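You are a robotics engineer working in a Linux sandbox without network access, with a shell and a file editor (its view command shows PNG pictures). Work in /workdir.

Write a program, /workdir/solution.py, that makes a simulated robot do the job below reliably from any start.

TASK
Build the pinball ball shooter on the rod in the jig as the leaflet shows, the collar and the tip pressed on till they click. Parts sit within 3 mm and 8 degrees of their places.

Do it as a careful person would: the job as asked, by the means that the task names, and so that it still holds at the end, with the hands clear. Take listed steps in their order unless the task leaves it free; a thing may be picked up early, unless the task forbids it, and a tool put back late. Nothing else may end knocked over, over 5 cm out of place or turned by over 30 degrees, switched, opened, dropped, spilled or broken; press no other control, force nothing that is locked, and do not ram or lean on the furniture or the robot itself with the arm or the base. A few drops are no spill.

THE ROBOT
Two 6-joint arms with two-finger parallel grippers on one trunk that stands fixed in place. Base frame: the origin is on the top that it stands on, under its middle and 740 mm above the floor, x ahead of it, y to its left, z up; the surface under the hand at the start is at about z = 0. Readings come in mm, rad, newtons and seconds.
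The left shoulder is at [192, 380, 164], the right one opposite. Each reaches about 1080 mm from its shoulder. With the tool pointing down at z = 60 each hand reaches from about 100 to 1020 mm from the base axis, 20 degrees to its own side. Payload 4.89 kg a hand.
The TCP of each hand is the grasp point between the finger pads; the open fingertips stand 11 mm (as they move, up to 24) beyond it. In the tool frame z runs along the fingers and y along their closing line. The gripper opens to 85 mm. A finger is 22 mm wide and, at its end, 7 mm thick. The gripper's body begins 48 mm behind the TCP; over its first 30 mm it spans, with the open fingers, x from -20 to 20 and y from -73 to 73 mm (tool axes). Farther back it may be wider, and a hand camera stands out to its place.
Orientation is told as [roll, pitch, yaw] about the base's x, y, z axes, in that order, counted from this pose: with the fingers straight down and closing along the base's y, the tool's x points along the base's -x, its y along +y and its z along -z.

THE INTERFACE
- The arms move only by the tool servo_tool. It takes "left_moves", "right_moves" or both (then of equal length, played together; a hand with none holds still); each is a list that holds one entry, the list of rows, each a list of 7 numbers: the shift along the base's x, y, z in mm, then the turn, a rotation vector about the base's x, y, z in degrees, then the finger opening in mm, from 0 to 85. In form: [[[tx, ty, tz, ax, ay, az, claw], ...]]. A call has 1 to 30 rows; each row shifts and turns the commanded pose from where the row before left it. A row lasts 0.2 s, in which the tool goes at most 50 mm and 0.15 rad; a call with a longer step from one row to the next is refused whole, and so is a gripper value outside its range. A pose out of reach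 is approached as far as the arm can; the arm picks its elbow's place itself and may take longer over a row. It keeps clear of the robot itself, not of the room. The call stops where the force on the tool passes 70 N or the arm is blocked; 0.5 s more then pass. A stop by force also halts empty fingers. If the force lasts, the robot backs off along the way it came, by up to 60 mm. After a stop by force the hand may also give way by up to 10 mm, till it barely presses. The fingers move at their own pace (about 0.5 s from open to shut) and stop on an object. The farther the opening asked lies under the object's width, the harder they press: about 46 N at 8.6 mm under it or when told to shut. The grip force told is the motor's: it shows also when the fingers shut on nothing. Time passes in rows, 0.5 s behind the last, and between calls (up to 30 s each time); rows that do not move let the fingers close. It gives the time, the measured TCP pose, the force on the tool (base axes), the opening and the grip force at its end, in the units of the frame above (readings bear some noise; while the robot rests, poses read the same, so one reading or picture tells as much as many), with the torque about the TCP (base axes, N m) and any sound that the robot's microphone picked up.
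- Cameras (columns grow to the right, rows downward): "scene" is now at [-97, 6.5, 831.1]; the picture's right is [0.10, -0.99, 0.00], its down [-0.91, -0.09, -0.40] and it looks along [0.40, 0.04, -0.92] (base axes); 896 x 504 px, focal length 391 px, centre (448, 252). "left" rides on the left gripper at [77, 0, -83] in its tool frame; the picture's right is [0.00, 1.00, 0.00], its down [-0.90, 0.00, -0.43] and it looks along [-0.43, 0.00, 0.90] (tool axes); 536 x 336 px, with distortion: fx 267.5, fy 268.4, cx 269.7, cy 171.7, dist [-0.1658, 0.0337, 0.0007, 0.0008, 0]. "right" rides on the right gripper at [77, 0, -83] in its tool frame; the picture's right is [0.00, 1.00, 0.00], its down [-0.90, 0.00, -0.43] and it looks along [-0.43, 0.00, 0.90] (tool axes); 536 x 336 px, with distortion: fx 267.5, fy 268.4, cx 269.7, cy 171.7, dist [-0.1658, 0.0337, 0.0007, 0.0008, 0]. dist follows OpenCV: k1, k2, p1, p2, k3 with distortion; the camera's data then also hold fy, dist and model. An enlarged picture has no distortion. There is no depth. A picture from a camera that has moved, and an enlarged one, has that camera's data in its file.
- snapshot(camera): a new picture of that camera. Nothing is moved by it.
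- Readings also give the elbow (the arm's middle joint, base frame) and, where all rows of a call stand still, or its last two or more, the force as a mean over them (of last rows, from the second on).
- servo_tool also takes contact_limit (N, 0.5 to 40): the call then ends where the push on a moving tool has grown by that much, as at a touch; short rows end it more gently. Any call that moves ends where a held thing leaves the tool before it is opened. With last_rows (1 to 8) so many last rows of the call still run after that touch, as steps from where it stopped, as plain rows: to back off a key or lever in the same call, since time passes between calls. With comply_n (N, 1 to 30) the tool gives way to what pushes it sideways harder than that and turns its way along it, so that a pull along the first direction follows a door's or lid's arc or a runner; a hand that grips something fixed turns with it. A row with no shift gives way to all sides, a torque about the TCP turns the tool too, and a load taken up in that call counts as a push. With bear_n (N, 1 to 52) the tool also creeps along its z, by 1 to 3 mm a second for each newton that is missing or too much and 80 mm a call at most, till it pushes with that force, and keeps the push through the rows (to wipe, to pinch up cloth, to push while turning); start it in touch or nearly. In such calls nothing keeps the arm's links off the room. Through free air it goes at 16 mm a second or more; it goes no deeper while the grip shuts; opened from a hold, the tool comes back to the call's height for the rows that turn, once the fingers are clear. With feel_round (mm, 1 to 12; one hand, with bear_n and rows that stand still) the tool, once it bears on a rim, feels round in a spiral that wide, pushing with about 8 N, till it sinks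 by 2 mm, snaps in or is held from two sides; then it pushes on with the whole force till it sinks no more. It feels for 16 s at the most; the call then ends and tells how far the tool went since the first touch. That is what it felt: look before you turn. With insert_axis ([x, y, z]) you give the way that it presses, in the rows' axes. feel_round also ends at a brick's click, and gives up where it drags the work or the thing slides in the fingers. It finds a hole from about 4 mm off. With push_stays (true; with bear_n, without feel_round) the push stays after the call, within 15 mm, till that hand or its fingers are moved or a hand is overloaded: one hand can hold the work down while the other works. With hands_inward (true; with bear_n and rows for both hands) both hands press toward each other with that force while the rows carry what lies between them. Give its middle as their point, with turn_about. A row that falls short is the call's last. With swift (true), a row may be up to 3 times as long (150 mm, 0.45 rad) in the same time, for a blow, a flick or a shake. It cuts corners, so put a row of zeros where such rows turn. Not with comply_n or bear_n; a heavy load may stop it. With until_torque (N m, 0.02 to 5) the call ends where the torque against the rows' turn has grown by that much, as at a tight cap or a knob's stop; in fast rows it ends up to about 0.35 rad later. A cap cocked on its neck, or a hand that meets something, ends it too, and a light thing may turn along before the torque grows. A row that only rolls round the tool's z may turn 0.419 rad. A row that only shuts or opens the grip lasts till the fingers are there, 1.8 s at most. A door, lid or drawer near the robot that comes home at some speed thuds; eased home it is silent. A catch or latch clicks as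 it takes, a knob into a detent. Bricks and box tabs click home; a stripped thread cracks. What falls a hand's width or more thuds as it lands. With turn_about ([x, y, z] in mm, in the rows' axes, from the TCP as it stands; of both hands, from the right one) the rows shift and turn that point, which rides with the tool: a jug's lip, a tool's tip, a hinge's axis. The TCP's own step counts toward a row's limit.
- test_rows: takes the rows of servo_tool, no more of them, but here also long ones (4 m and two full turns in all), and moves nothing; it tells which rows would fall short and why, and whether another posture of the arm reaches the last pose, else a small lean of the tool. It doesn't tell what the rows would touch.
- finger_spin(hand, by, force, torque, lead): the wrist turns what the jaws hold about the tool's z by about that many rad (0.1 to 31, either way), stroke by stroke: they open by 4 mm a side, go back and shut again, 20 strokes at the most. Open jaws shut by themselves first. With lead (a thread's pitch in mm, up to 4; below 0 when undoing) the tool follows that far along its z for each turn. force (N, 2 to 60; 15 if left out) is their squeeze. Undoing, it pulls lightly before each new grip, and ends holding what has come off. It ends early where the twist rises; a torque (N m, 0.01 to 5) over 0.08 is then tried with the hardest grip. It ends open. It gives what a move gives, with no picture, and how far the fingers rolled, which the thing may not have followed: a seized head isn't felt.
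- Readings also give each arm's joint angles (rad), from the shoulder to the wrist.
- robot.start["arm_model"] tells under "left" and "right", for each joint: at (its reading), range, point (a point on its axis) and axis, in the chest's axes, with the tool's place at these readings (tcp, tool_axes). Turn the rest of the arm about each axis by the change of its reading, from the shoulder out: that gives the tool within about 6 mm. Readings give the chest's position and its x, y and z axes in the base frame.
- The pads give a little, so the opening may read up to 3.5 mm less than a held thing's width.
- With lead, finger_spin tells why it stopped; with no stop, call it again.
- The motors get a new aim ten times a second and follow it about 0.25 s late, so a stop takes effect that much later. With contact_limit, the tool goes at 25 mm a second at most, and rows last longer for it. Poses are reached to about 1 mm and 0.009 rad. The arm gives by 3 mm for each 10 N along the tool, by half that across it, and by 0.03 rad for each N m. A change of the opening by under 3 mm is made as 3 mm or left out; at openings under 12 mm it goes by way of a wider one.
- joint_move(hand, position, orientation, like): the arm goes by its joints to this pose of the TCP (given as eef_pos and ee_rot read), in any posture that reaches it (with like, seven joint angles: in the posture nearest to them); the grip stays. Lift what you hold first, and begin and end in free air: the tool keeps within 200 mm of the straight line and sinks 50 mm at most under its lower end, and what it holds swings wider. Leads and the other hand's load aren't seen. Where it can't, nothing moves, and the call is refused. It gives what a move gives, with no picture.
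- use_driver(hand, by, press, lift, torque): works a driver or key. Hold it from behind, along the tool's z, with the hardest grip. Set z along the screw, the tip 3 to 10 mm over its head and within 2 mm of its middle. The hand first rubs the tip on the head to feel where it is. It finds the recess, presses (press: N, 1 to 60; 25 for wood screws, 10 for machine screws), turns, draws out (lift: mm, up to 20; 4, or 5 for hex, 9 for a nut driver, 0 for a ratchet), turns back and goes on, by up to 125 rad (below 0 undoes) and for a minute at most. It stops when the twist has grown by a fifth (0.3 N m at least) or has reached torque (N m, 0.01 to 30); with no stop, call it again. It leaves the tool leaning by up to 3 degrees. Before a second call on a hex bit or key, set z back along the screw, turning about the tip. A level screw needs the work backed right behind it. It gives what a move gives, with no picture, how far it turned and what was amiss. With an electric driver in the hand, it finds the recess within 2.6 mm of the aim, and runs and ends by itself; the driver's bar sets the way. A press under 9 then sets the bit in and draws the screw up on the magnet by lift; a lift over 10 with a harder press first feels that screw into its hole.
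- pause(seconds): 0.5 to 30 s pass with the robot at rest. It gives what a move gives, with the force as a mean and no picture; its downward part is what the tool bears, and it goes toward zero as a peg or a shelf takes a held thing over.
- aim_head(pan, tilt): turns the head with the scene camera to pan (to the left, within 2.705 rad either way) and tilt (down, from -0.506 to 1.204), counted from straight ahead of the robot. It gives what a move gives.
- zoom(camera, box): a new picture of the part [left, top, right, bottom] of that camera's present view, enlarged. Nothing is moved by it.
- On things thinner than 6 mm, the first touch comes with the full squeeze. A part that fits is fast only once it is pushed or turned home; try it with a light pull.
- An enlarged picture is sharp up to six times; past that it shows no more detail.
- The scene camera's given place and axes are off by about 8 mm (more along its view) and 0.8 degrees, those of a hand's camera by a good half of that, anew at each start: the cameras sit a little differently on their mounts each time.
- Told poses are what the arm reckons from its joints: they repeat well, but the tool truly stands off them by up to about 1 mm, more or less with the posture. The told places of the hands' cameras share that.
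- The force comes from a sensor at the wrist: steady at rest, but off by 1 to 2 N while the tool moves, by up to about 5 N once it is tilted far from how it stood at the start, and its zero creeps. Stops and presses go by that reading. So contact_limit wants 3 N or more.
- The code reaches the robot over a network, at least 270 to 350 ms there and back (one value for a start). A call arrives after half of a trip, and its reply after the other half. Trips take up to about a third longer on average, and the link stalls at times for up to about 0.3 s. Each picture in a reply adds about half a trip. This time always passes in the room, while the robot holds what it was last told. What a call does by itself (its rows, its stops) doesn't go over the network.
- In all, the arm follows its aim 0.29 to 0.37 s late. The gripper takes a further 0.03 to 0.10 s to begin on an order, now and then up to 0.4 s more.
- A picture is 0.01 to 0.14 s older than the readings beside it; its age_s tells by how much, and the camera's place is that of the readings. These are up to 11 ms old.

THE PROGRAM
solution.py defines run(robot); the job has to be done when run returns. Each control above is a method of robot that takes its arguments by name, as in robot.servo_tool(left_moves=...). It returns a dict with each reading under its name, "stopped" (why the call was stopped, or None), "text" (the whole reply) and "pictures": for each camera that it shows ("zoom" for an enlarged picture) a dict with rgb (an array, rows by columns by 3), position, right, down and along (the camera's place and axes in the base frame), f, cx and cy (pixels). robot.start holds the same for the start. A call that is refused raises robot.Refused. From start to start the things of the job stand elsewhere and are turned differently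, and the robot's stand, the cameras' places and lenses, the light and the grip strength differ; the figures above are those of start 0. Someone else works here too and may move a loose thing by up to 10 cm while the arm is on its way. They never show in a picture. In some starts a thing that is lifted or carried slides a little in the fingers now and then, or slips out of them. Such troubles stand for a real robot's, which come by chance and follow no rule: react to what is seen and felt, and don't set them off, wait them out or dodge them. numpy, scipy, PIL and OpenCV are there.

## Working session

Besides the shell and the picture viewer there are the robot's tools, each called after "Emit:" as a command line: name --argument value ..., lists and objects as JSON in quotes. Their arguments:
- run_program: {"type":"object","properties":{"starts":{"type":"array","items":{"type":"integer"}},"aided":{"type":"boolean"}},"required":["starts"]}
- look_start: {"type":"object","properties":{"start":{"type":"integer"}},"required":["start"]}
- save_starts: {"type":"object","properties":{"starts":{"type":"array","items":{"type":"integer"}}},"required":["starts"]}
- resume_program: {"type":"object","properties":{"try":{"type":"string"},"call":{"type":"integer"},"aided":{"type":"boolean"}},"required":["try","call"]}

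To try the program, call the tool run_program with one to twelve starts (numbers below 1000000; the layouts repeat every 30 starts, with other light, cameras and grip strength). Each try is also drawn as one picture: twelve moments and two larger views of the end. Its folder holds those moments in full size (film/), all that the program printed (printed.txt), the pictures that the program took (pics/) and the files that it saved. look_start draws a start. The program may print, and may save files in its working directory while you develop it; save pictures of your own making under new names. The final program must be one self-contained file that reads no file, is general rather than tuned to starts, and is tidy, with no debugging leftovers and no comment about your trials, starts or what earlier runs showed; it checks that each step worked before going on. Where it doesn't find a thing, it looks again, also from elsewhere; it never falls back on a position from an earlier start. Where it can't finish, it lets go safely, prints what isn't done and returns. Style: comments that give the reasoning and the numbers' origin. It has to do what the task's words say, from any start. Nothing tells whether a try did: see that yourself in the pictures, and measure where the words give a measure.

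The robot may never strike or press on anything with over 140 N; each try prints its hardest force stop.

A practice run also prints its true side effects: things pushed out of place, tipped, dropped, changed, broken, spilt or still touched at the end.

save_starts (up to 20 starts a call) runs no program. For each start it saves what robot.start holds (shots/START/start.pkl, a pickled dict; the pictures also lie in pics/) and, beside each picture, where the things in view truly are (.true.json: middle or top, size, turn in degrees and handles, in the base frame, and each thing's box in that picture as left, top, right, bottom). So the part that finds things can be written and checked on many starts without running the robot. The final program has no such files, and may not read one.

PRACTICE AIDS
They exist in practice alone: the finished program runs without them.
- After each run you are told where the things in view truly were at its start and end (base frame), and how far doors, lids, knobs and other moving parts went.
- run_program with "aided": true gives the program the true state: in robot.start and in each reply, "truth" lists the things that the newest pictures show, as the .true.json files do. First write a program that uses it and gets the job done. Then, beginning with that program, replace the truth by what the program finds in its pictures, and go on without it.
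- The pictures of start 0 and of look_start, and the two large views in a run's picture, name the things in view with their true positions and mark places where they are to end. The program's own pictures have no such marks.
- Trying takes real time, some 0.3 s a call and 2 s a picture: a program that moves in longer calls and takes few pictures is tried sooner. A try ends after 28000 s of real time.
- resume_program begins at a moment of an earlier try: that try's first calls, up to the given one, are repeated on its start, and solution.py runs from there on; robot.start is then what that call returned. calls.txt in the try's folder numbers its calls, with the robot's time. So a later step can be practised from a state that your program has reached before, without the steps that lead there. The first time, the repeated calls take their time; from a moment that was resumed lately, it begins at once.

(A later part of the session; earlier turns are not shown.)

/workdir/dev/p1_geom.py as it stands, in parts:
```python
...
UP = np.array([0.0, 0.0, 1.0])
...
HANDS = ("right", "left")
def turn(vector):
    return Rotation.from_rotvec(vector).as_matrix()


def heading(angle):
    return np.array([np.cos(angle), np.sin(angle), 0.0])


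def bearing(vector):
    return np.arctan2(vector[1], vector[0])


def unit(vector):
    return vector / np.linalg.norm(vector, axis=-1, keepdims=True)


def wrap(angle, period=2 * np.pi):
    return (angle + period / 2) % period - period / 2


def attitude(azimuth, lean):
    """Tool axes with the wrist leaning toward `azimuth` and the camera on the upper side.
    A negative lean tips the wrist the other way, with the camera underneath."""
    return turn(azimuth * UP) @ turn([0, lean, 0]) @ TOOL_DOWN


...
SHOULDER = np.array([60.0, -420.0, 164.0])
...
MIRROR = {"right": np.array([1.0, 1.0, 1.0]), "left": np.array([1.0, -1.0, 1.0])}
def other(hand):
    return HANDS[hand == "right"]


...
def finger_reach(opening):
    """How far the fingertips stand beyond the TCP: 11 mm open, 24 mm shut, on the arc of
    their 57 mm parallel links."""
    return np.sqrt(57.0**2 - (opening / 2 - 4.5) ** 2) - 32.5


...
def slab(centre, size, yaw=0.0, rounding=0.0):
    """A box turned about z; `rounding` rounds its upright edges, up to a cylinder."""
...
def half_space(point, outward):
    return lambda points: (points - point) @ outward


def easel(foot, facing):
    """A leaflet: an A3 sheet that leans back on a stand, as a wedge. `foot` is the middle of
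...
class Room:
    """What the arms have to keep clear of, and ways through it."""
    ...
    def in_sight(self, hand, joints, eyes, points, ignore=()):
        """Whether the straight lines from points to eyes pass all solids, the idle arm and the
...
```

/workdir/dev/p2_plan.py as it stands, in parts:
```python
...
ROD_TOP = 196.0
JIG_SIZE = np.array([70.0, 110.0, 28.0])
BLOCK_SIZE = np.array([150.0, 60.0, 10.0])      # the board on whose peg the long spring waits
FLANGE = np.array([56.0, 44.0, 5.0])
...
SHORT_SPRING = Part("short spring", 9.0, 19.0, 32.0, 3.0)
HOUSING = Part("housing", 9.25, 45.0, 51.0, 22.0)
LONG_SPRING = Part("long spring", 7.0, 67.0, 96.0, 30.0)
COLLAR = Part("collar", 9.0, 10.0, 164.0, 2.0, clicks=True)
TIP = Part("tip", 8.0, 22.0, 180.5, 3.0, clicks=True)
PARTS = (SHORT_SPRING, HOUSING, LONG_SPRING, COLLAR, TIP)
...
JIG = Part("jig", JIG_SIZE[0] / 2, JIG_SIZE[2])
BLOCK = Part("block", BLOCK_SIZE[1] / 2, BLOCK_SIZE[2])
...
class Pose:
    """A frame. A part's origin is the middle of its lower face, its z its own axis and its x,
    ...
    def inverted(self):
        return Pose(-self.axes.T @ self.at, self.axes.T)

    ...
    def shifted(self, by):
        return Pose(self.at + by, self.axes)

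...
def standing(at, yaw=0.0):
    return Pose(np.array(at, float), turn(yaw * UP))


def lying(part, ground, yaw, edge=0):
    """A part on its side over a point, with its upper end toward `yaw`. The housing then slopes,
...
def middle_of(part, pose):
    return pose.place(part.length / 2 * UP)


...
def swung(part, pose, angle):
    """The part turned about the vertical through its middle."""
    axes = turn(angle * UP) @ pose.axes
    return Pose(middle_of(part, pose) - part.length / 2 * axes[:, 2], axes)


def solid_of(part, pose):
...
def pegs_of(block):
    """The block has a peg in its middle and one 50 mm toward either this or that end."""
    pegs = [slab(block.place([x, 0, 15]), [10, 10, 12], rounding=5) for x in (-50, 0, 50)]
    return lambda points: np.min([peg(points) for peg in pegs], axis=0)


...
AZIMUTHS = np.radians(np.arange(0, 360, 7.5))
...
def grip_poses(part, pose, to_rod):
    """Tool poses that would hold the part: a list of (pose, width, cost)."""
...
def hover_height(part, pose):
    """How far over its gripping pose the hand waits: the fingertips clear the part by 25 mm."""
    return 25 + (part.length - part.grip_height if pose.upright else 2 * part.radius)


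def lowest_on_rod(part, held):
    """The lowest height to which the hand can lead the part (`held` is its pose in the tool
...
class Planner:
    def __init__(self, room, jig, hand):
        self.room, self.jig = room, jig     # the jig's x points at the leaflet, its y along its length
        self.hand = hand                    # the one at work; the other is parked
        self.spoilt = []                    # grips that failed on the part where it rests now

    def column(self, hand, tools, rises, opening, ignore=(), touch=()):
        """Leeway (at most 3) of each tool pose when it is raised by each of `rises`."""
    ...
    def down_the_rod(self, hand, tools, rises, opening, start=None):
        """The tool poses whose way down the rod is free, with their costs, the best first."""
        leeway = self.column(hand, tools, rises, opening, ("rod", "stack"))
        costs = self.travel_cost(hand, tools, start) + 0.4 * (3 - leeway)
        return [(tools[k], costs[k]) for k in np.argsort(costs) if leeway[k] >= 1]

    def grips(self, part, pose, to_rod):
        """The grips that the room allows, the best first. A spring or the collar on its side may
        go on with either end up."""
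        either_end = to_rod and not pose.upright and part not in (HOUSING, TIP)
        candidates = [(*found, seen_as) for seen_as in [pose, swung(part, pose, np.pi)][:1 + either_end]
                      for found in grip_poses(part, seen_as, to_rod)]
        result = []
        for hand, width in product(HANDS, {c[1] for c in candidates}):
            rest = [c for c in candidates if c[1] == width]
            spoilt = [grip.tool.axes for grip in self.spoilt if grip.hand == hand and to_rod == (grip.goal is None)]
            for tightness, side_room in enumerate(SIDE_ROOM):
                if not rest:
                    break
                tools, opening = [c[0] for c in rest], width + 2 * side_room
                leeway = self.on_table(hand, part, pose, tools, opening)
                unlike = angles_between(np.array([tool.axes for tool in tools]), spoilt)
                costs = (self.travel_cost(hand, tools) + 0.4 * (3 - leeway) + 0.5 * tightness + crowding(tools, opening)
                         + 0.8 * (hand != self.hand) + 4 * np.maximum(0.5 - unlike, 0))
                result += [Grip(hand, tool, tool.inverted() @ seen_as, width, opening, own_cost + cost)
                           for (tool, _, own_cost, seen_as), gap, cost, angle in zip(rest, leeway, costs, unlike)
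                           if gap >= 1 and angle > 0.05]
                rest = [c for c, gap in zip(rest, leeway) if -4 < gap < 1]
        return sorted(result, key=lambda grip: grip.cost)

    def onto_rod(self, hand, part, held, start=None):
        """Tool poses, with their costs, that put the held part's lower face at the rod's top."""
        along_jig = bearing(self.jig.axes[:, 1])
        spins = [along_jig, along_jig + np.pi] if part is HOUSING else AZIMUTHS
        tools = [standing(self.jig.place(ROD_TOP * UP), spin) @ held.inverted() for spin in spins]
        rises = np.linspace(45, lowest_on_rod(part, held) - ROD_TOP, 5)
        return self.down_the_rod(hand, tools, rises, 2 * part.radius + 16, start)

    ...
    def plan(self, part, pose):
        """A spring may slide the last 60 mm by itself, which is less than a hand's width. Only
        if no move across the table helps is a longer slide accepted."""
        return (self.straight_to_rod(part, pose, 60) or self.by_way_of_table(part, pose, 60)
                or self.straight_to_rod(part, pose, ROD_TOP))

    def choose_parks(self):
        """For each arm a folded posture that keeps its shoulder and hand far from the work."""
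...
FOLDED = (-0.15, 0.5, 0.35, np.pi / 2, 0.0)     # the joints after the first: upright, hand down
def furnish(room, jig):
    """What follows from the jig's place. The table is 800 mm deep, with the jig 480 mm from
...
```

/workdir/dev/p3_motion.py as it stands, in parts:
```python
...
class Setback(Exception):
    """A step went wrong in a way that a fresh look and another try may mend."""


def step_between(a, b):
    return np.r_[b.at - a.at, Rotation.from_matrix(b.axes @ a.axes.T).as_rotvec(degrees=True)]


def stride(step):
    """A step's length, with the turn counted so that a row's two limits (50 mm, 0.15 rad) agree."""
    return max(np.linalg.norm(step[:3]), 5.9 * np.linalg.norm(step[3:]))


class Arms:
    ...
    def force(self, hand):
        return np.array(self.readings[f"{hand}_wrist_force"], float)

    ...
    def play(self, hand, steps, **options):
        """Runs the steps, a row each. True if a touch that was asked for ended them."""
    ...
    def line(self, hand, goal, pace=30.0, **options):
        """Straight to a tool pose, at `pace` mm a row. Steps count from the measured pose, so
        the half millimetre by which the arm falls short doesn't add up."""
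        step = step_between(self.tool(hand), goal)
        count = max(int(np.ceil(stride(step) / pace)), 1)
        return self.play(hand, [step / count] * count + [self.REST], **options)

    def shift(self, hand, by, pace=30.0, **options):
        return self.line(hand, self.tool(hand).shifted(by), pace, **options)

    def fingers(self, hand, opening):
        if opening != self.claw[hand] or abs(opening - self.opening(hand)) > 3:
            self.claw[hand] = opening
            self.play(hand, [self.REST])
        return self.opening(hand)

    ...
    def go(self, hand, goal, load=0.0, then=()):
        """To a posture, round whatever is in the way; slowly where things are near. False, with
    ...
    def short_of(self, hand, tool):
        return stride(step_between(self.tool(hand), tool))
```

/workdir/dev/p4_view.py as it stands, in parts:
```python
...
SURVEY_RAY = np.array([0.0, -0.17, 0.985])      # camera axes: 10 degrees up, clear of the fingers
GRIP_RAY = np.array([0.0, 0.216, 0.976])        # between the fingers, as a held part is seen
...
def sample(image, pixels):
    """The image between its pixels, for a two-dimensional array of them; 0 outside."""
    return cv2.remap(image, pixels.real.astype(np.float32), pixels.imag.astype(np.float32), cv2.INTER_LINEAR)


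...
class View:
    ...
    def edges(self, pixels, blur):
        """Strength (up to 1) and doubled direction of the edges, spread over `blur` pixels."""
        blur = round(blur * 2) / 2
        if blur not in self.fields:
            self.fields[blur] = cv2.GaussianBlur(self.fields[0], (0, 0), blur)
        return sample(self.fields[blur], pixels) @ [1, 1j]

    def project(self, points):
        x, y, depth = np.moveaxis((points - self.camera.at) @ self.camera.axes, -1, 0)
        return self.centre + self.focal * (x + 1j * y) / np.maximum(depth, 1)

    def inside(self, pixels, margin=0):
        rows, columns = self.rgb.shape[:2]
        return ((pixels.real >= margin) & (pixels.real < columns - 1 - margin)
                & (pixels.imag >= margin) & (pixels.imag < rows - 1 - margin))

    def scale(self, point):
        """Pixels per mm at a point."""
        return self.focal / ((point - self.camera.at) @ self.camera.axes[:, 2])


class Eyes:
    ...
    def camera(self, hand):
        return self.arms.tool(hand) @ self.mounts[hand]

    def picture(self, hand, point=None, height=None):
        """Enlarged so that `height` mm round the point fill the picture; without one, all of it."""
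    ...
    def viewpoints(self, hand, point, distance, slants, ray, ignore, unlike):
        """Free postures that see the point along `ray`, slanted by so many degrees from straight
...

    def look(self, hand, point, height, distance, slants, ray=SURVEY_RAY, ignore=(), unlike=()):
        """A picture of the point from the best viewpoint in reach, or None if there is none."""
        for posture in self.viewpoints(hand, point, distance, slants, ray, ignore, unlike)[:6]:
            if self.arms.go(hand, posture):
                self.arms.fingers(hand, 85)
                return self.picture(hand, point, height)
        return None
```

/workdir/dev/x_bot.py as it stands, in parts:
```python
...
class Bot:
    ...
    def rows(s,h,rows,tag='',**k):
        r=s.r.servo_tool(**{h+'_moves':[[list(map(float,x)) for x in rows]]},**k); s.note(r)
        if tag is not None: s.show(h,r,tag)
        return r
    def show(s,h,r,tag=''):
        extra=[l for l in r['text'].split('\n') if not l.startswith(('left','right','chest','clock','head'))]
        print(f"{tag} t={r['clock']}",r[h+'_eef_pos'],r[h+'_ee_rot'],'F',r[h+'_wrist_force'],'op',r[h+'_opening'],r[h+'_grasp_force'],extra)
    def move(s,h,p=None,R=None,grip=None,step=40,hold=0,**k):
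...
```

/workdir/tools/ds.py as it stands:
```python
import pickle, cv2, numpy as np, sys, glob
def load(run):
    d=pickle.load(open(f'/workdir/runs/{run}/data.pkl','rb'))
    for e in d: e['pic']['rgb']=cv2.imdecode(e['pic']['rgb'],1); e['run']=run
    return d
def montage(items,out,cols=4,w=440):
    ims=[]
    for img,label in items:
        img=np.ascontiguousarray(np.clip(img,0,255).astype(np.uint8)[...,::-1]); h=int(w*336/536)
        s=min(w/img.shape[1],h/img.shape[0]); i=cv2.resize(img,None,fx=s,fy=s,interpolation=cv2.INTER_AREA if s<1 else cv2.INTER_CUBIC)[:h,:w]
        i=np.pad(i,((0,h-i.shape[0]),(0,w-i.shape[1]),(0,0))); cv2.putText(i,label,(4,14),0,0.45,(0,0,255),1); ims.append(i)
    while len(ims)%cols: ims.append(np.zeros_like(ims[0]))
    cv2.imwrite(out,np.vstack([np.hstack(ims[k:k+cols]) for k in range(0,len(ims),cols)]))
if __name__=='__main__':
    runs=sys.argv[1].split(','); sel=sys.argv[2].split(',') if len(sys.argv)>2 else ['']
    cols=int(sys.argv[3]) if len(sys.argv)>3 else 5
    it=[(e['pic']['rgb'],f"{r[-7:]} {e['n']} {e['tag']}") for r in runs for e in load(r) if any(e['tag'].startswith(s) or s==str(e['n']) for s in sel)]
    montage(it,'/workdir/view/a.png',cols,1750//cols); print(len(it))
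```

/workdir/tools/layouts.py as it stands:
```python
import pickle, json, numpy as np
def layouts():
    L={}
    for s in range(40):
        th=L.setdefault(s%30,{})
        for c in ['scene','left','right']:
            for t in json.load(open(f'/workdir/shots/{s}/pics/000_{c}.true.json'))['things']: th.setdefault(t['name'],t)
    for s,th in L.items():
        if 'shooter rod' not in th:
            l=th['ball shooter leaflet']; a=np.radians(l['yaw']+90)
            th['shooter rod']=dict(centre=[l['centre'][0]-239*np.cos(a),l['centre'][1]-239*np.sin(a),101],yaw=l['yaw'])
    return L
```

View /workdir/start0/pics/000_scene.png

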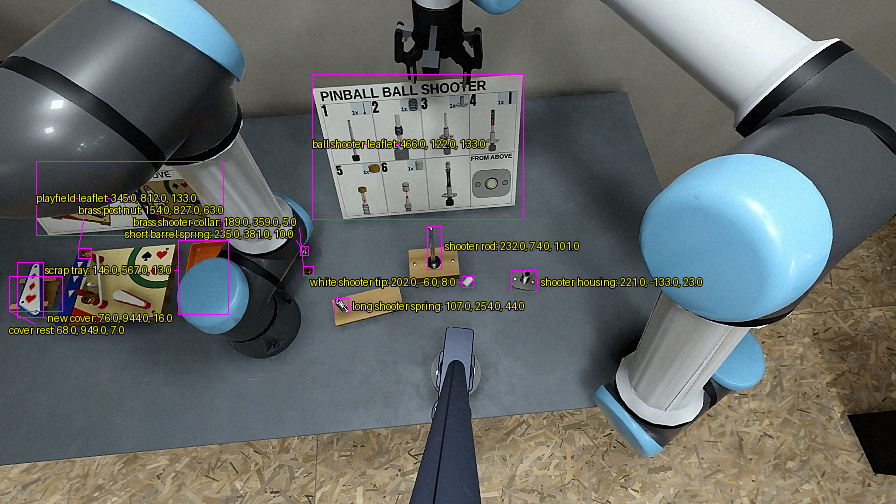

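```bash
cd /workdir; cp dev/p5_see.py dev/old_p5.py; cat > dev/p5_see.py <<'EOF'


# --------------------------------------------------------------------------------------
# Recognising things: their edges are projected into a picture, for many trial poses at
# once, and compared with the edges that the picture shows.
# --------------------------------------------------------------------------------------
def loop(size, height, face=0, outer=True, rounding=None, centre=(0, 0), weight=1.0, count=24):
    """A level circle (`size` is its radius) or rounded rectangle (`size` is length and width).
    It shows if the face it borders does (1 upward, -1 downward), or its outer wall does.
    A row for each point: the point, the tangent, two normals."""
    half = np.array(size) / 2 if rounding else np.array([size, size])
    rounding = rounding or size
    angles = np.radians(np.arange(0.5, 361))
    curve = (rounding * np.exp(1j * angles) + (half[0] - rounding) * np.sign(np.cos(angles))
             + 1j * (half[1] - rounding) * np.sign(np.sin(angles)) + complex(*centre))
    arc = np.r_[0, np.cumsum(np.abs(np.diff(curve)))]
    along = (np.arange(count) + 0.5) * arc[-1] / count
    flat, ahead = (np.interp(along + step, arc, curve)[:, None] for step in (0, 0.01))
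    tangents = (ahead - flat) / np.abs(ahead - flat)
    points, tangents = (np.hstack([c.real, c.imag, 0 * c.real]) for c in (flat, tangents))
    return np.stack([points + height * UP, tangents * weight * arc[-1] / count,
                     0 * points + face * UP, outer * np.cross(tangents, UP)], axis=1)


@dataclass
class Shape:
    loops: list
    walls: tuple = ()       # (radius, from, to) of upright cylinders, whose outline depends on the view

    def __post_init__(self):
        self.rows = np.concatenate(self.loops)

    def outline(self, view, at, axes):
        """Pixels and pixel tangents of the edges for n poses; hidden edges have no length."""
        eye = np.einsum("ni,nij->nj", view.camera.at - at, axes)
        points, tangents = self.rows[:, 0], self.rows[:, 1]
        facing = np.maximum(*(eye @ normals.T - np.sum(points * normals, axis=1)
                              for normals in (self.rows[:, 2], self.rows[:, 3])))
        points, tangents = [points + 0 * eye[:, None]], [tangents * (facing > 0)[..., None]]
        for radius, low, high in self.walls:
            flat = eye[:, :1] + 1j * eye[:, 1:2]
            beside = np.maximum(np.abs(flat), radius)
            rims = radius * flat / beside * np.exp(np.array([1j, -1j]) * np.arccos(radius / beside))
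            for height in low + (np.arange(8) + 0.5) / 8 * (high - low):
                points.append(np.dstack([rims.real, rims.imag, 0 * rims.real + height]))
                tangents.append(0 * points[-1] + (beside > radius)[..., None] * (high - low) / 8 * UP)
        points, tangents = (np.concatenate(rows, axis=1) @ axes.transpose(0, 2, 1) for rows in (points, tangents))
        pixels = view.project(points + at[:, None])
        return pixels, (view.project(points + at[:, None] + 0.01 * tangents) - pixels) * 100

    def match(self, view, at, axes, blur=0.0):
        """The share of the outline that lies on like edges, from -1 to 1, for n poses."""
        pixels, tangents = self.outline(view, at, axes)
        lengths = np.abs(tangents) + 1e-9
        agreement = -np.real(view.edges(pixels, blur) * np.conj(tangents) ** 2) / lengths
        return agreement.sum(axis=1) / lengths.sum(axis=1)


class Sheet(Shape):
    """Printed lines run beside a leaflet's edges, so only a step up to white counts here."""

    def match(self, view, at, axes, blur=0.0):
        pixels, tangents = self.outline(view, at, axes)
        inward = -1j * tangents / (np.abs(tangents) + 1e-9) * (1.5 + blur)
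        steps = sample(view.shade, pixels + inward) - sample(view.shade, pixels - inward)
        return np.mean(np.clip(steps / 0.4, -1, 1) * view.inside(pixels, 3 + blur), axis=1)


def coil_shape(part, end, middle, wire):
    """A spring, with the radii of its wire's centre line. Rings stand for the turns, which
    match at any phase."""
    ends = [loop(end + side * wire / 2, height, face, outer=side > 0) for side in (-1, 1)
            for height, face in ((part.length - wire / 2, 1), (wire / 2, -1))]
    turns = [loop(end + (middle - end) * np.sin(np.pi * share), share * part.length, weight=0.6, count=12)
             for share in np.arange(1, 7) / 7]
    belly = [loop(middle + 0.3, part.length / 2, face, outer=False, weight=0.6) for face in (-1, 1) if middle > end]
    return Shape(ends + turns + belly)


# All sizes are measured in enlarged pictures. The jig shows its outline, the rod's knob and two screws.
SCREWS = 43.0
SHAPES = {
    JIG: Shape([loop(JIG_SIZE[:2], JIG_SIZE[2], 1, rounding=4, count=72), loop(15.5, 29, 1),
                *(loop(3.8, 28.3, 1, centre=(0, side * SCREWS), count=12) for side in (-1, 1))]),
    BLOCK: Shape([loop(BLOCK_SIZE[:2], BLOCK_SIZE[2], 1, rounding=1, count=72)]),
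    SHORT_SPRING: coil_shape(SHORT_SPRING, 6.6, 7.9, 1.3),
    LONG_SPRING: coil_shape(LONG_SPRING, 6.1, 6.1, 1.2),
    HOUSING: Shape([loop(FLANGE[:2], FLANGE[2], 1, rounding=12, count=48),
                    loop(9.25, 45, 1, weight=1.5), loop(5.5, 45, 1, outer=False, weight=2),
                    *(loop(3.4, 5.5, 1, centre=(side * 20, 0), count=12) for side in (-1, 1))], ((9.25, 5, 45),)),
    COLLAR: Shape([loop(8.8, 10, 1), loop(8.8, 0, -1), loop(4.3, 10, 1, outer=False), loop(4.3, 0, -1, outer=False)],
                  ((9.0, 0, 10),)),
    TIP: Shape([loop(8.0, 0, -1), loop(5.2, 0, -1, outer=False), loop(8.0, 15, weight=0.5), loop(5.75, 22, 1),
                loop(8.0, 19, 1, weight=0.2)], ((8.0, 0, 19),))}
SHEET = Sheet([loop((305, 420), 0, 1, outer=False, rounding=1, centre=(152.5, 0), count=120)])
# Points of the jig that can be told sharply, and how far off a fit of its outline may leave them.
LANDMARKS = (*(([0, side * SCREWS, 28.3], Shape([loop(3.8, 0, 1)]), 2.5) for side in (-1, 1)),
             ([0, 0, ROD_TOP], Shape([loop(2.75, 0, 1, weight=2), loop(4.0, -1.2, 1)]), 7.0))
# About three quarters of the match that each thing gives in a poor picture. Springs give
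# least, since rings are a rough likeness of their turns.
LEAST_MATCH = {JIG: 0.6, BLOCK: 0.5, SHORT_SPRING: 0.4, HOUSING: 0.42, LONG_SPRING: 0.33, COLLAR: 0.55, TIP: 0.5}
LEVEL = np.eye(3)[:2]


def slides(directions, reach):
    return [np.r_[reach * np.asarray(direction, float), 0, 0, 0] for direction in directions]


def spin(degrees):
    return [np.r_[0, 0, 0, np.radians(degrees) * UP]]


def settle(view, shape, pose, freedoms, pivot=None, finest=0.25):
    """The best pose within reach of `pose` and its match. Each freedom is a shift and a turn about
    the pivot that may be applied either way. A grid over them all is halved round its best
    point, on ever sharper edges, till its steps are under `finest` pixels."""
    pivot = pose.at if pivot is None else pivot
    freedoms = np.array(freedoms)

    def poses(shares):
        twists = shares @ freedoms
        turns = turn(twists[:, 3:])
        return pivot + twists[:, :3] + turns @ (pose.at - pivot), turns @ pose.axes

    pixels = shape.outline(view, *poses(np.eye(len(freedoms) + 1)[:, 1:] * 0.1))[0]
    spans = 10 * np.sqrt(np.mean(np.abs(pixels[1:] - pixels[0]) ** 2, axis=1)) + 1e-6
    step = max(3.0, (np.prod(2 * spans + 3) / 2500) ** (1 / len(spans)))
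    best, counts = np.zeros(len(spans)), np.ceil(spans / step)
    while step > finest / 2:
        grid = np.stack(np.meshgrid(*(np.arange(-n, n + 1) for n in counts)), -1).reshape(-1, len(spans))
        shares = np.clip(best + grid * step / spans, -1, 1)
        best = shares[np.argmax(shape.match(view, *poses(shares), max(step / 2, 1)))]
        step, counts = step / 2, [2] * len(spans)
    at, axes = poses(best[None])
    return Pose(at[0], axes[0]), shape.match(view, at, axes)[0]


def refit(view, part, pose, reach, degrees):
    """The thing slid and turned on its support till it matches best."""
    turns = spin(degrees) if part in (JIG, BLOCK, HOUSING) or not pose.upright else []
    return settle(view, SHAPES[part], pose, slides(LEVEL, reach) + turns, middle_of(part, pose))


def right_colour(view, part, pose):
    """Tells the round things apart. Wood and brass are warm, while steel and the grey table stay
    under 0.15 in any light unless they mirror wood. The tip is white, and springs are all edges."""
    pixels, tangents = SHAPES[part].outline(view, pose.at[None], pose.axes[None])
    hull = cv2.convexHull(np.round(pixels[tangents != 0][:, None].view(float)).astype(np.int32))
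    outside = cv2.fillConvexPoly(np.ones(view.shade.shape, np.uint8), hull, 0)
    beyond = cv2.distanceTransform(outside, cv2.DIST_L2, 3) / view.scale(middle_of(part, pose))
    body, band = outside == 0, (beyond > 2) & (beyond < 6)
    if not (body.any() and band.any()):
        return False
    warmth = np.percentile(view.warmth[body], 85)
    if part in (JIG, BLOCK, COLLAR):
        return warmth > 0.15
    if part is TIP:
        return warmth < 0.2 and np.median(view.shade[body]) > np.median(view.shade[band]) + 0.1
    return warmth < 0.3 and (part is HOUSING or view.busy[body].mean() > 0.45)


def recognise(view, part, guess, reach):
    """A resting thing's pose and match near `guess`, or None if the picture doesn't show it there.
    The tip's closed end is told by its chamfer, so it is tried both ways round."""
    guesses = [guess, swung(part, guess, np.pi)] if part is TIP and not guess.upright else [guess]
    pose, match = max((refit(view, part, each, reach, 15) for each in guesses), key=lambda fit: fit[1])
    return (pose, match) if match > LEAST_MATCH[part] else None


def rests(part, fallen):
    """The poses in which a thing may rest over the origin. The tip is laid out on its side and
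    the rest upright, but a part that has fallen may be either way."""
    poses = []
    if part is not TIP or fallen:
        count = {JIG: 18, BLOCK: 30, HOUSING: 12}.get(part, 1)
        poses += [standing(np.zeros(3), yaw) for yaw in np.arange(count) * np.pi / count]
    if part is TIP or fallen and part in PARTS:
        yaws = {HOUSING: AZIMUTHS[::2], LONG_SPRING: AZIMUTHS[:24]}.get(part, AZIMUTHS[:24:2])
        poses += [lying(part, np.zeros(3), yaw, edge) for yaw in yaws for edge in range(1 + (part is HOUSING))]
    return poses


def scan(view, part, spots, step, fallen=False):
    """Up to three leads: poses that match fairly, on spots that form a grid of `step` mm. Only
    spots with a strong edge within the thing's radius are tried."""
    to_edge = cv2.distanceTransform((view.busy < 0.6).astype(np.uint8), cv2.DIST_L2, 3)
    poses = rests(part, fallen)
    matches = np.zeros((len(poses), len(spots)))
    for row, pose in zip(matches, poses):
        near = sample(to_edge, view.project(spots + middle_of(part, pose))[:, None])[:, 0]
        tried = near < (part.radius + step) * view.scale(spots)
        if tried.any():
            row[tried] = SHAPES[part].match(view, spots[tried] + pose.at, np.tile(pose.axes, (tried.sum(), 1, 1)),
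                                            step / 2 * view.scale(spots.mean(axis=0)))
    fits = []
    while len(fits) < 8 and matches.max() > 0.15:
        which, where = np.unravel_index(np.argmax(matches), matches.shape)
        fits.append(refit(view, part, poses[which].shifted(spots[where]), step, 12))
        matches[:, np.linalg.norm(spots - spots[where], axis=1) < 1.5 * part.radius] = 0
    return [pose for pose, match in sorted(fits, key=lambda fit: -fit[1])
            if match > 0.7 * LEAST_MATCH[part] and right_colour(view, part, pose)][:3]


def jig_leads(view):
    """Scans a wide view where there is wood with bare table round it, which rules out the
    wood-coloured floor."""
    spots = np.mgrid[-300:1000:6, -1000:1000:6, 0:1].reshape(3, -1).T.astype(float)
    spots = spots[view.inside(view.project(spots), 8)][:32000]      # cv2.remap takes no more rows
    ring = np.array([heading(azimuth) for azimuth in AZIMUTHS[::4]])
    wood, table = (np.median(sample(view.warmth, view.project(spots[:, None] + radius * ring + JIG.length * UP)), 1)
                   for radius in (26, 80))
    spots = spots[(wood > 0.15) & (wood - table > 0.12)]
    return scan(view, JIG, spots, 6) if len(spots) else []


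def fit_jig(view, guess, reach, degrees):
    """The jig as the picture shows it. It may leave the table along the line of sight, which
    takes up the error of a camera that isn't calibrated yet."""
    pose, _ = refit(view, JIG, guess, reach, degrees)
    return settle(view, SHAPES[JIG], pose, slides(LEVEL, 3) + slides([unit(view.camera.at - pose.at)], 16) + spin(2))


def fit_leaflet(view, jig):
    """The leaflet's lower edge is about 140 mm beyond the jig, and it leans back by 30 degrees."""
    guess = jig @ Pose(np.array([140.0, 0, 1]), turn([0, np.radians(30 - 90), 0]))
    return settle(view, SHEET, guess, slides(jig.axes.T[:2], 70) + spin(14))


def sightings(view, jig):
    """The landmarks that the view shows: (view, place on the jig, pixel)."""
    pose, match = fit_jig(view, jig, 25, 6)
    found = []
    for point, shape, reach in LANDMARKS if match > 0.4 else ():
        mark, match = settle(view, shape, standing(pose.place(point)), slides(LEVEL, reach), finest=0.1)
        if match > 0.4 and view.inside(view.project(mark.at), 12):
            found.append((view, point, view.project(mark.at)))
    return found


def adjust(seen, mount, jig):
    """The camera's mount and the jig's pose that explain the sightings best, and their misses in
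    mm. Seen with the hand turned several ways, an error of the mount goes round with the hand,
    while one of the jig stays."""
    def unpack(x):
        return mount @ Pose(x[:3], turn(x[3:6] / 600)), jig @ standing([x[6], x[7], 0], x[8] / 100)

    def misses(x):
        trial_mount, trial_jig = unpack(x)
        result = []
        for view, point, pixel in seen:
            view.camera, place = view.tool @ trial_mount, trial_jig.place(point)
            result.append((view.project(place) - pixel) / view.scale(place))
        return np.array(result)

    # Misses count against the 0.3 mm noise of the told poses, and changes of the mount against
    # its stated error: 4 mm across the view, more along it, and half a degree.
    best = optimize.least_squares(lambda x: np.r_[misses(x).view(float) / 0.3, x[:6] / [4, 4, 10, 5, 5, 5]],
                                  np.zeros(9), loss="soft_l1").x
    return *unpack(best), np.abs(misses(best))
EOF
cat > dev/p6_find.py <<'EOF'


# --------------------------------------------------------------------------------------
# Finding out where things are
# --------------------------------------------------------------------------------------
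CELL = 7.5
# The table round the jig, up to the other work beside it, in the jig's frame.
CELLS = np.moveaxis(np.mgrid[-300:301:CELL, -435:436:CELL, 0:1][..., 0], 0, -1)
# From straight above the round parts are alike. In this order the surer ones claim a place first.
PRECEDENCE = (HOUSING, COLLAR, TIP, LONG_SPRING, SHORT_SPRING)
ON_JIG = ("jig", "rod", "stack")


def frame_height(thing):
    """The height of a picture, in mm, that shows the thing with room to spare."""
    return {JIG: 170, BLOCK: 200, HOUSING: 90, LONG_SPRING: 100}.get(thing, 60)


class Bench:
    """Keeps the room's solids and the things' places in step with what the cameras show."""

    def __init__(self, robot):
        self.room = Room()
        self.arms = Arms(robot, self.room)
        self.eyes = Eyes(robot, self.arms)
        self.places = {}        # the poses of the loose things that have been found
        self.jigs = {}          # the jig's pose as each calibrated hand reckons it
        self.planner = None

    @property
    def hand(self):
        return self.planner.hand

    @property
    def jig(self):
        return self.planner.jig

    def find_jig(self):
        """Both hands rise, which frees the view, and look round from up there. Till the jig shows
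        where the leaflets are, the hands stay above their height."""
        self.room.solids["unseen"] = half_space(280 * UP, UP)
        pans = {hand: self.room.joints[hand][0] for hand in HANDS}
        for hand in HANDS:
            self.arms.go(hand, np.array([pans[hand], *FOLDED[:4], self.room.joints[hand][5]]))
        for swing, quarter, hand in product((0, 0.8, -0.8), (0, 1, -1, 2), HANDS):
            # The camera looks past the fingers, first toward the table in front of the trunk.
            pan = pans[hand] + swing
            aim = bearing(([250, 0, 0] - self.arms.tool(hand).at) * MIRROR[hand]) + quarter * np.pi / 2
            if not self.arms.go(hand, np.array([pan, *FOLDED[:4], np.clip(wrap(pan - aim), -2.9, 2.9)])):
                continue
            for lead in jig_leads(self.eyes.picture(hand)):
                view = self.eyes.picture(hand, lead.place(JIG.length * UP), frame_height(JIG))
                pose, match = fit_jig(view, lead, 12, 10)
                if match > LEAST_MATCH[JIG] and right_colour(view, JIG, pose):
                    del self.room.solids["unseen"]
                    ray = view.camera.at - pose.at
                    return standing(pose.at - ray * pose.at[2] / ray[2], wrap(bearing(pose.axes[:, 0]), np.pi))
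        raise DeadEnd("the jig is nowhere to be seen")

    def take_stock(self):
        """Finds the jig and the leaflet, and makes ready the hand that reaches the rod best."""
        jig = self.find_jig()
        furnish(self.room, jig)
        self.room.solids["leaflet"] = slab(jig.place([260, 0, 135]), [340, 620, 270], bearing(jig.axes[:, 0]))
        hand = min(HANDS, key=lambda hand: abs(np.linalg.norm(SHOULDER * MIRROR[hand] - jig.at) - 560))
        self.planner = Planner(self.room, jig, other(hand))
        self.planner.choose_parks()
        self.use(hand)
        # If the leaflet can't be made out, the generous box stays in its place.
        views = []
        while len(views) < 3 and None not in views:
            views.append(self.eyes.look(hand, self.jig.place([140, 0, 60]), 520, 540, (10, 20, 30),
                                        ignore=("leaflet", *ON_JIG), unlike=views))
            sheet, match = fit_leaflet(views[-1], self.jig) if views[-1] else (None, 0)
            if match > 0.5:
                self.room.solids["leaflet"] = easel(sheet.at * [1, 1, 0], bearing(sheet.axes[:, 0]))
                break

    def park(self, hand):
        if not self.arms.go(hand, self.room.parks[hand]):
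            raise Setback(f"there is no way to park the {hand} arm")
        self.arms.fingers(hand, 85)

    def use(self, hand):
        if hand != self.hand:
            self.park(self.hand)
            self.planner.hand = hand
        if hand not in self.jigs:
            self.calibrate(hand)
        self.planner.jig = self.jigs[hand]
        furnish(self.room, self.jig)

    def calibrate(self, hand):
        """Looks down the rod with the hand turned three or more ways, leaning as it will when it
        brings a part, so that the errors of that posture go into the jig's pose."""
        views, seen, mount = [], [], self.eyes.mounts[hand]
        for _ in range(7):
            if not self.eyes.face(hand, self.jig.place(ROD_TOP * UP), 175, (0, 8), GRIP_RAY, ON_JIG, views):
                break
            views.append(self.eyes.picture(hand, self.jig.place(JIG.length * UP), 130))
            seen += sightings(views[-1], self.jig)
            if len(seen) >= 8:
                better, jig, misses = adjust(seen, mount, self.jig)
                if np.sum(misses < 0.8) >= 8:
                    self.eyes.mounts[hand], self.jigs[hand] = better, jig
                    return
        raise Setback("the pictures of the jig don't agree")

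    def place(self, thing, pose):
        self.places[thing] = pose
        self.room.solids[thing.name] = solid_of(thing, pose)
        if thing is BLOCK:
            self.room.solids["pegs"] = pegs_of(pose)

    def forget(self, thing):
        self.room.solids.pop(thing.name, None)
        if thing is BLOCK:
            self.room.solids.pop("pegs", None)
        return self.places.pop(thing, None)

    def supported(self, spots):
        """The spots, raised onto the block or the jig where they lie within these."""
        heights = [thing.length * (self.room.solids[thing.name](spots + 5 * UP) <= 0)
                   for thing in (JIG, BLOCK) if thing.name in self.room.solids]
        return spots + np.max(heights, axis=0)[..., None] * UP

    def vacant(self, points, margin):
        return np.min([solid(points) for name, solid in self.room.solids.items()
                       if name not in ("table", "jig", "block", "pegs")], axis=0) > margin

    def confirm(self, thing, lead):
        """Takes a lead for the thing if a nearer, slanted look shows it too: that tells its
        height. If the first look doesn't, one from another side may."""
        views = []
        while len(views) < 2 and None not in views and self.vacant(middle_of(thing, lead), 3):
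            views.append(self.eyes.look(self.hand, middle_of(thing, lead), frame_height(thing), 330,
                                        (35, 25, 45, 12, 0), unlike=views))
            fit = views[-1] and recognise(views[-1], thing, lead, 6)
            if fit and right_colour(views[-1], thing, fit[0]):
                self.place(thing, fit[0])
                return

    def sweep(self, things, around, slants, fallen):
        """Looks over the table tile by tile, from `around` outward, till the things are found.
        A tile gives 1.3 pixels a mm for parts. What lies at its edge is left to the next one."""
        tile, edge, fine = (420, 60, 1) if BLOCK in things else (250, 28, 3)
        cells = self.jig.place(CELLS)
        within = (np.mgrid[:fine, :fine, :1].reshape(3, -1).T - np.array([1, 1, 0]) * (fine - 1) / 2) * CELL / fine
        wanted = np.exp(-np.linalg.norm(cells - around, axis=2) / 250) * self.vacant(cells + 8 * UP, 4)
        for _ in range(24):
            things = [thing for thing in things if thing not in self.places]
            if not things or not wanted.any():
                return
            gain = ndimage.uniform_filter(wanted, int(0.8 * tile / CELL), mode="constant") * (wanted > 0)
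            target = cells[np.unravel_index(np.argmax(gain), gain.shape)]
            wanted[np.linalg.norm(cells - target, axis=2) < 30] = 0
            view = self.eyes.look(self.hand, self.supported(target) + 8 * UP, tile, 500, slants)
            if view is None:
                continue
            shown = view.inside(view.project(cells), 4) & self.vacant(cells + 8 * UP, 0)
            shown[shown] = self.room.in_sight(self.hand, self.room.joints[self.hand], view.camera.at,
                                              self.supported(cells[shown]) + 8 * UP)
            wanted[shown & view.inside(view.project(cells), edge)] = 0
            spots = self.supported((cells[shown][:, None] + within).reshape(-1, 3))
            # Enlarging a lead from here weeds out most false ones without a move.
            leads = []
            for thing in things if shown.any() else ():
                for lead in scan(view, thing, spots, CELL / fine, fallen):
                    close = self.eyes.picture(self.hand, middle_of(thing, lead), frame_height(thing))
                    fit = recognise(close, thing, lead, 4)
                    if fit and right_colour(close, thing, fit[0]):
                        leads.append((thing, fit[0]))
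            for thing, lead in leads:
                if thing not in self.places:
                    self.confirm(thing, lead)

    def survey(self, parts, around, fallen):
        """Checks the places that are known and looks for the rest: from above, then at a slant,
        then with the other hand. The block comes first, since parts may stand on it."""
        known = {thing: self.forget(thing) for thing in (BLOCK, *PRECEDENCE) if thing in self.places}
        for thing, pose in known.items():
            self.confirm(thing, pose)
        for switch, slants in ((False, (0, 15, 30, 45)), (False, (35, 45, 20)), (True, (0, 15, 30, 45))):
            if all(part in self.places for part in parts):
                return
            if switch:
                self.use(other(self.hand))
            self.sweep([BLOCK], around, slants, False)
            self.sweep([part for part in PRECEDENCE if part in parts], around, slants, fallen)
            fallen = True
EOF
cat > dev/p7_job.py <<'EOF'


# --------------------------------------------------------------------------------------
# Building the shooter
# --------------------------------------------------------------------------------------
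OVER_ROD = 45.0     # height over the rod's top at which a part arrives and the hand leaves
LOAD = 30.0         # how far a carried part may stand out from the fingertips
# Places to try when a part is held up: the pads centre it, so most lie across their closing line.
TRIALS = ((0, 0), (1, 0), (-1, 0), (0, 0.9), (0, -0.9), (2, 0), (-2, 0), (1, 0.9), (-1, -0.9), (1, -0.9),
          (-1, 0.9), (3, 0), (-3, 0))


@dataclass
class Load:
    part: Part
    held: Pose          # in the tool frame
    width: float        # the opening that was read on it
    origin: Pose        # where it was taken from


class Builder(Bench):
    def __init__(self, robot):
        super().__init__(robot)
        self.load = None        # what the working hand carries
        self.way_out = None     # while that hand is in a tight spot: the opening and pose to leave by
        self.lifted = set()     # parts that have been in the hand, and so may have fallen
        self.lost_at = None     # where to start looking for a part that has gone
        self.clicks_before = 0

    def seated(self, part):
        return self.jig @ standing(part.seat * UP, np.pi / 2)

    def holds_load(self):
        """The fingers keep squeezing, so they close further once the part has gone."""
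        return self.load and self.arms.opening(self.hand) > self.load.width - 5

    def withdraw(self):
        """Out of a tight spot by the way the hand came; it lets go unless it is to carry a part."""
        if self.way_out:
            opening, pose = self.way_out
            if not self.load:
                self.arms.fingers(self.hand, opening)
            self.arms.line(self.hand, pose, 20)
            self.way_out = None

    def recover(self):
        """Clears up after a setback: a part that is still held goes back to where it was."""
        if self.load and not self.holds_load():
            self.load, self.lost_at = None, self.arms.tool(self.hand).at
        self.withdraw()
        if self.load:
            self.set_down(self.load.origin)

    def pick(self, part, grip):
        """A last look from just over the part shows whether it is still there, and corrects the aim."""
        hand, planned = self.hand, grip.tool @ grip.held
        rise = hover_height(part, planned) * UP
        self.arms.fingers(hand, grip.opening)
        if not self.arms.reach(hand, grip.tool.shifted(rise), then=[grip.tool]):
            raise Setback("there is no way to that grip")
        self.lost_at = self.forget(part).at
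        fit = recognise(self.eyes.picture(hand, middle_of(part, planned), frame_height(part)), part, planned, 6)
        if fit is None:
            raise Setback("it is no longer where it was seen")
        pose, tool = fit[0], fit[0] @ grip.held.inverted()
        if stride(step_between(grip.tool, tool)) > 40 or np.linalg.norm(tool.at - grip.tool.at) > 4:
            self.place(part, pose)
            raise Setback("it lies a little differently from near")
        self.arms.line(hand, tool.shifted(rise))
        self.way_out = grip.opening, tool.shifted(rise + 15 * UP)
        if self.arms.line(hand, tool, 5, contact_limit=8) or self.arms.short_of(hand, tool) > 6:
            raise Setback("the fingers didn't get down beside it")
        self.lifted.add(part)
        # The pads give by up to 3.5 mm.
        width = self.arms.fingers(hand, 0)
        if not -4.2 < width - grip.width < 2:
            raise Setback(f"the fingers shut to {width:.0f} mm, which isn't its width")
        held = self.arms.tool(hand).inverted() @ pose
        self.load = Load(part, held.shifted([0, -middle_of(part, held)[1], 0]), width, pose)
        self.withdraw()

    def set_down(self, pose):
        hand, part = self.hand, self.load.part
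        tool, rise = pose @ self.load.held.inverted(), (hover_height(part, pose) + 15) * UP
        if not self.arms.reach(hand, tool.shifted(rise), LOAD, then=[tool]):
            raise Setback("there is no way to put it down")
        self.way_out = self.load.width + 12, tool.shifted(rise)
        self.arms.line(hand, tool.shifted(-UP), 4, contact_limit=5)
        if not self.holds_load():
            raise Setback("it has slipped out of the fingers")
        self.load = None
        self.place(part, pose)
        self.withdraw()

    def go_over_rod(self, ways, rise, depth, load=0.0):
        """To `rise` over the first of the tool poses that can be reached and lowered by `depth`."""
        for tool, _ in ways[:8]:
            if self.arms.reach(self.hand, tool.shifted(rise * UP), load, then=[tool.shifted(-depth * UP)]):
                return tool
        raise Setback("there is no way to the rod")

    def feel_down(self, tool, depth, slack, pitch, pace, limit):
        """Lowers the hand to `depth` under the pose `tool`. Where it is held up more than `slack`
        short of that, it lifts a little and tries again to one side. The pose that worked, or None."""
        closing = tool.axes[:, 1]
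        for across, along in TRIALS:
            aim = tool.shifted(pitch * (across * np.cross(closing, UP) + along * closing))
            self.arms.line(self.hand, aim.shifted((self.arms.tool(self.hand).at - aim.at) * UP), 5)
            self.arms.line(self.hand, aim.shifted(-depth * UP), pace, contact_limit=limit)
            if self.arms.tool(self.hand).at[2] < aim.at[2] - depth + slack:
                return aim
            self.arms.shift(self.hand, 4 * UP)
        return None

    def slip_in_hand(self):
        """How far the held part is off where it should be, square to its axis."""
        part, tool = self.load.part, self.arms.tool(self.hand)
        pose, closing = tool @ self.load.held, tool.axes[:, 1]
        view = self.eyes.picture(self.hand, middle_of(part, pose), 0.7 * frame_height(part))
        seen, match = settle(view, SHAPES[part], pose, slides([np.cross(closing, UP)], 5) + slides([closing], 1))
        return (seen.at - pose.at) * (match > 0.6 * LEAST_MATCH[part])

    def thread(self):
        """Leads the held part over the rod's top and down to its seat, or as far as the hand can go."""
        hand, part = self.hand, self.load.part
        depth = ROD_TOP - lowest_on_rod(part, self.load.held)
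        tool = self.go_over_rod(self.planner.onto_rod(hand, part, self.load.held), OVER_ROD, depth, LOAD)
        self.way_out = 2 * part.radius + 16, tool.shifted(OVER_ROD * UP)
        self.arms.line(hand, tool.shifted(14 * UP), 15)
        if not self.holds_load():
            raise Setback("it has slipped out of the fingers")
        self.clicks_before = self.arms.clicks
        # The rod's chamfer catches even the collar from 1.5 mm off. The tip rubs with up to 7 N.
        tool = self.feel_down(tool.shifted(-self.slip_in_hand()), 7, 2, 1.8, 1.2, 10 if part is TIP else 4)
        if tool is None:
            raise Setback("it doesn't go over the rod's top")
        self.load, self.lost_at = None, self.jig.at
        self.way_out = 2 * part.radius + 16, tool.shifted(OVER_ROD * UP)
        stack = [solid_of(each, self.seated(each)) for each in PARTS[:PARTS.index(part) + 1]]
        self.room.solids["stack"] = lambda points: np.min([solid(points) for solid in stack], axis=0)
        # It may catch on the step where the rod grows from 8 to 9.5 mm.
        self.feel_down(tool, depth, 8, 0.7, *((2, 12) if part is TIP else (5, 7)))
        self.withdraw()

    def find_on_rod(self, part):
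        """The part's pose at about its seat, seen from one of up to three sides, or None. There
        the rod and the neighbours hide some of its edges."""
        seat, views = self.seated(part), []
        while len(views) < 3:
            view = self.eyes.look(self.hand, middle_of(part, seat), frame_height(part), 260, (45, 35, 55),
                                  ignore=ON_JIG, unlike=views)
            if view is None:
                break
            sideways = unit(np.cross(view.camera.at - seat.at, UP))
            pose, match = settle(view, SHAPES[part], seat, slides([UP], 7) + slides([sideways], 1.5)
                                 + (spin(90) if part is HOUSING else []))
            if match > 0.75 * LEAST_MATCH[part]:
                return pose
            views.append(view)
        return None

    def fit(self, part):
        """From the table onto the rod; first to an open spot, if it lies too awkwardly."""
        if part in self.lifted and part not in self.places and self.find_on_rod(part):
            return
        for _ in range(3):
            if part not in self.places:
                around = self.jig.at if self.lost_at is None else self.lost_at * [1, 1, 0]
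                self.survey(PARTS[PARTS.index(part):], around, part in self.lifted)
            if part not in self.places:
                raise DeadEnd("it is nowhere to be seen")
            grip = self.planner.plan(part, self.places[part])
            if grip is None:
                raise DeadEnd("neither hand can get at it")
            self.planner.tried.append(grip)
            self.use(grip.hand)
            self.pick(part, grip)
            if grip.goal is None:
                self.thread()
                break
            self.set_down(grip.goal)
        if not self.find_on_rod(part):
            raise Setback("it isn't to be seen on the rod")

    def straighten(self):
        """Turns the housing till its flange lies along the jig, to half of the 8 degrees allowed."""
        hand, seat, opening = self.hand, self.seated(HOUSING), 2 * HOUSING.radius + 16
        for _ in range(3):
            pose = self.find_on_rod(HOUSING)
            if pose is None:
                raise Setback("it isn't to be seen on the rod")
            error = wrap(bearing(pose.axes[:, 0]) - bearing(seat.axes[:, 0]), np.pi)
            if abs(error) < np.radians(4):
                return
            rise, back = ROD_TOP + OVER_ROD - HOUSING.seat, seat @ standing([0, 0, 0], -error) @ seat.inverted()
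            tools = [tool for tool, _, _ in grip_poses(HOUSING, seat, True)
                     if lowest_on_rod(HOUSING, tool.inverted() @ seat) == HOUSING.seat]
            rises = np.linspace(0, rise, 6)
            after = self.planner.column(hand, [back @ tool for tool in tools], rises, opening, ("rod", "stack"))
            tools = [tool for tool, leeway in zip(tools, after) if leeway >= 1]
            self.arms.fingers(hand, opening)
            tool = self.go_over_rod(self.planner.down_the_rod(hand, tools, rises, opening) if tools else [], rise, 0)
            self.way_out = opening, tool.shifted(rise * UP)
            if self.arms.line(hand, tool, 5, contact_limit=8):
                raise Setback("the fingers didn't get down beside it")
            self.arms.fingers(hand, 2 * HOUSING.radius - 4)
            self.way_out = opening, back @ tool.shifted(rise * UP)
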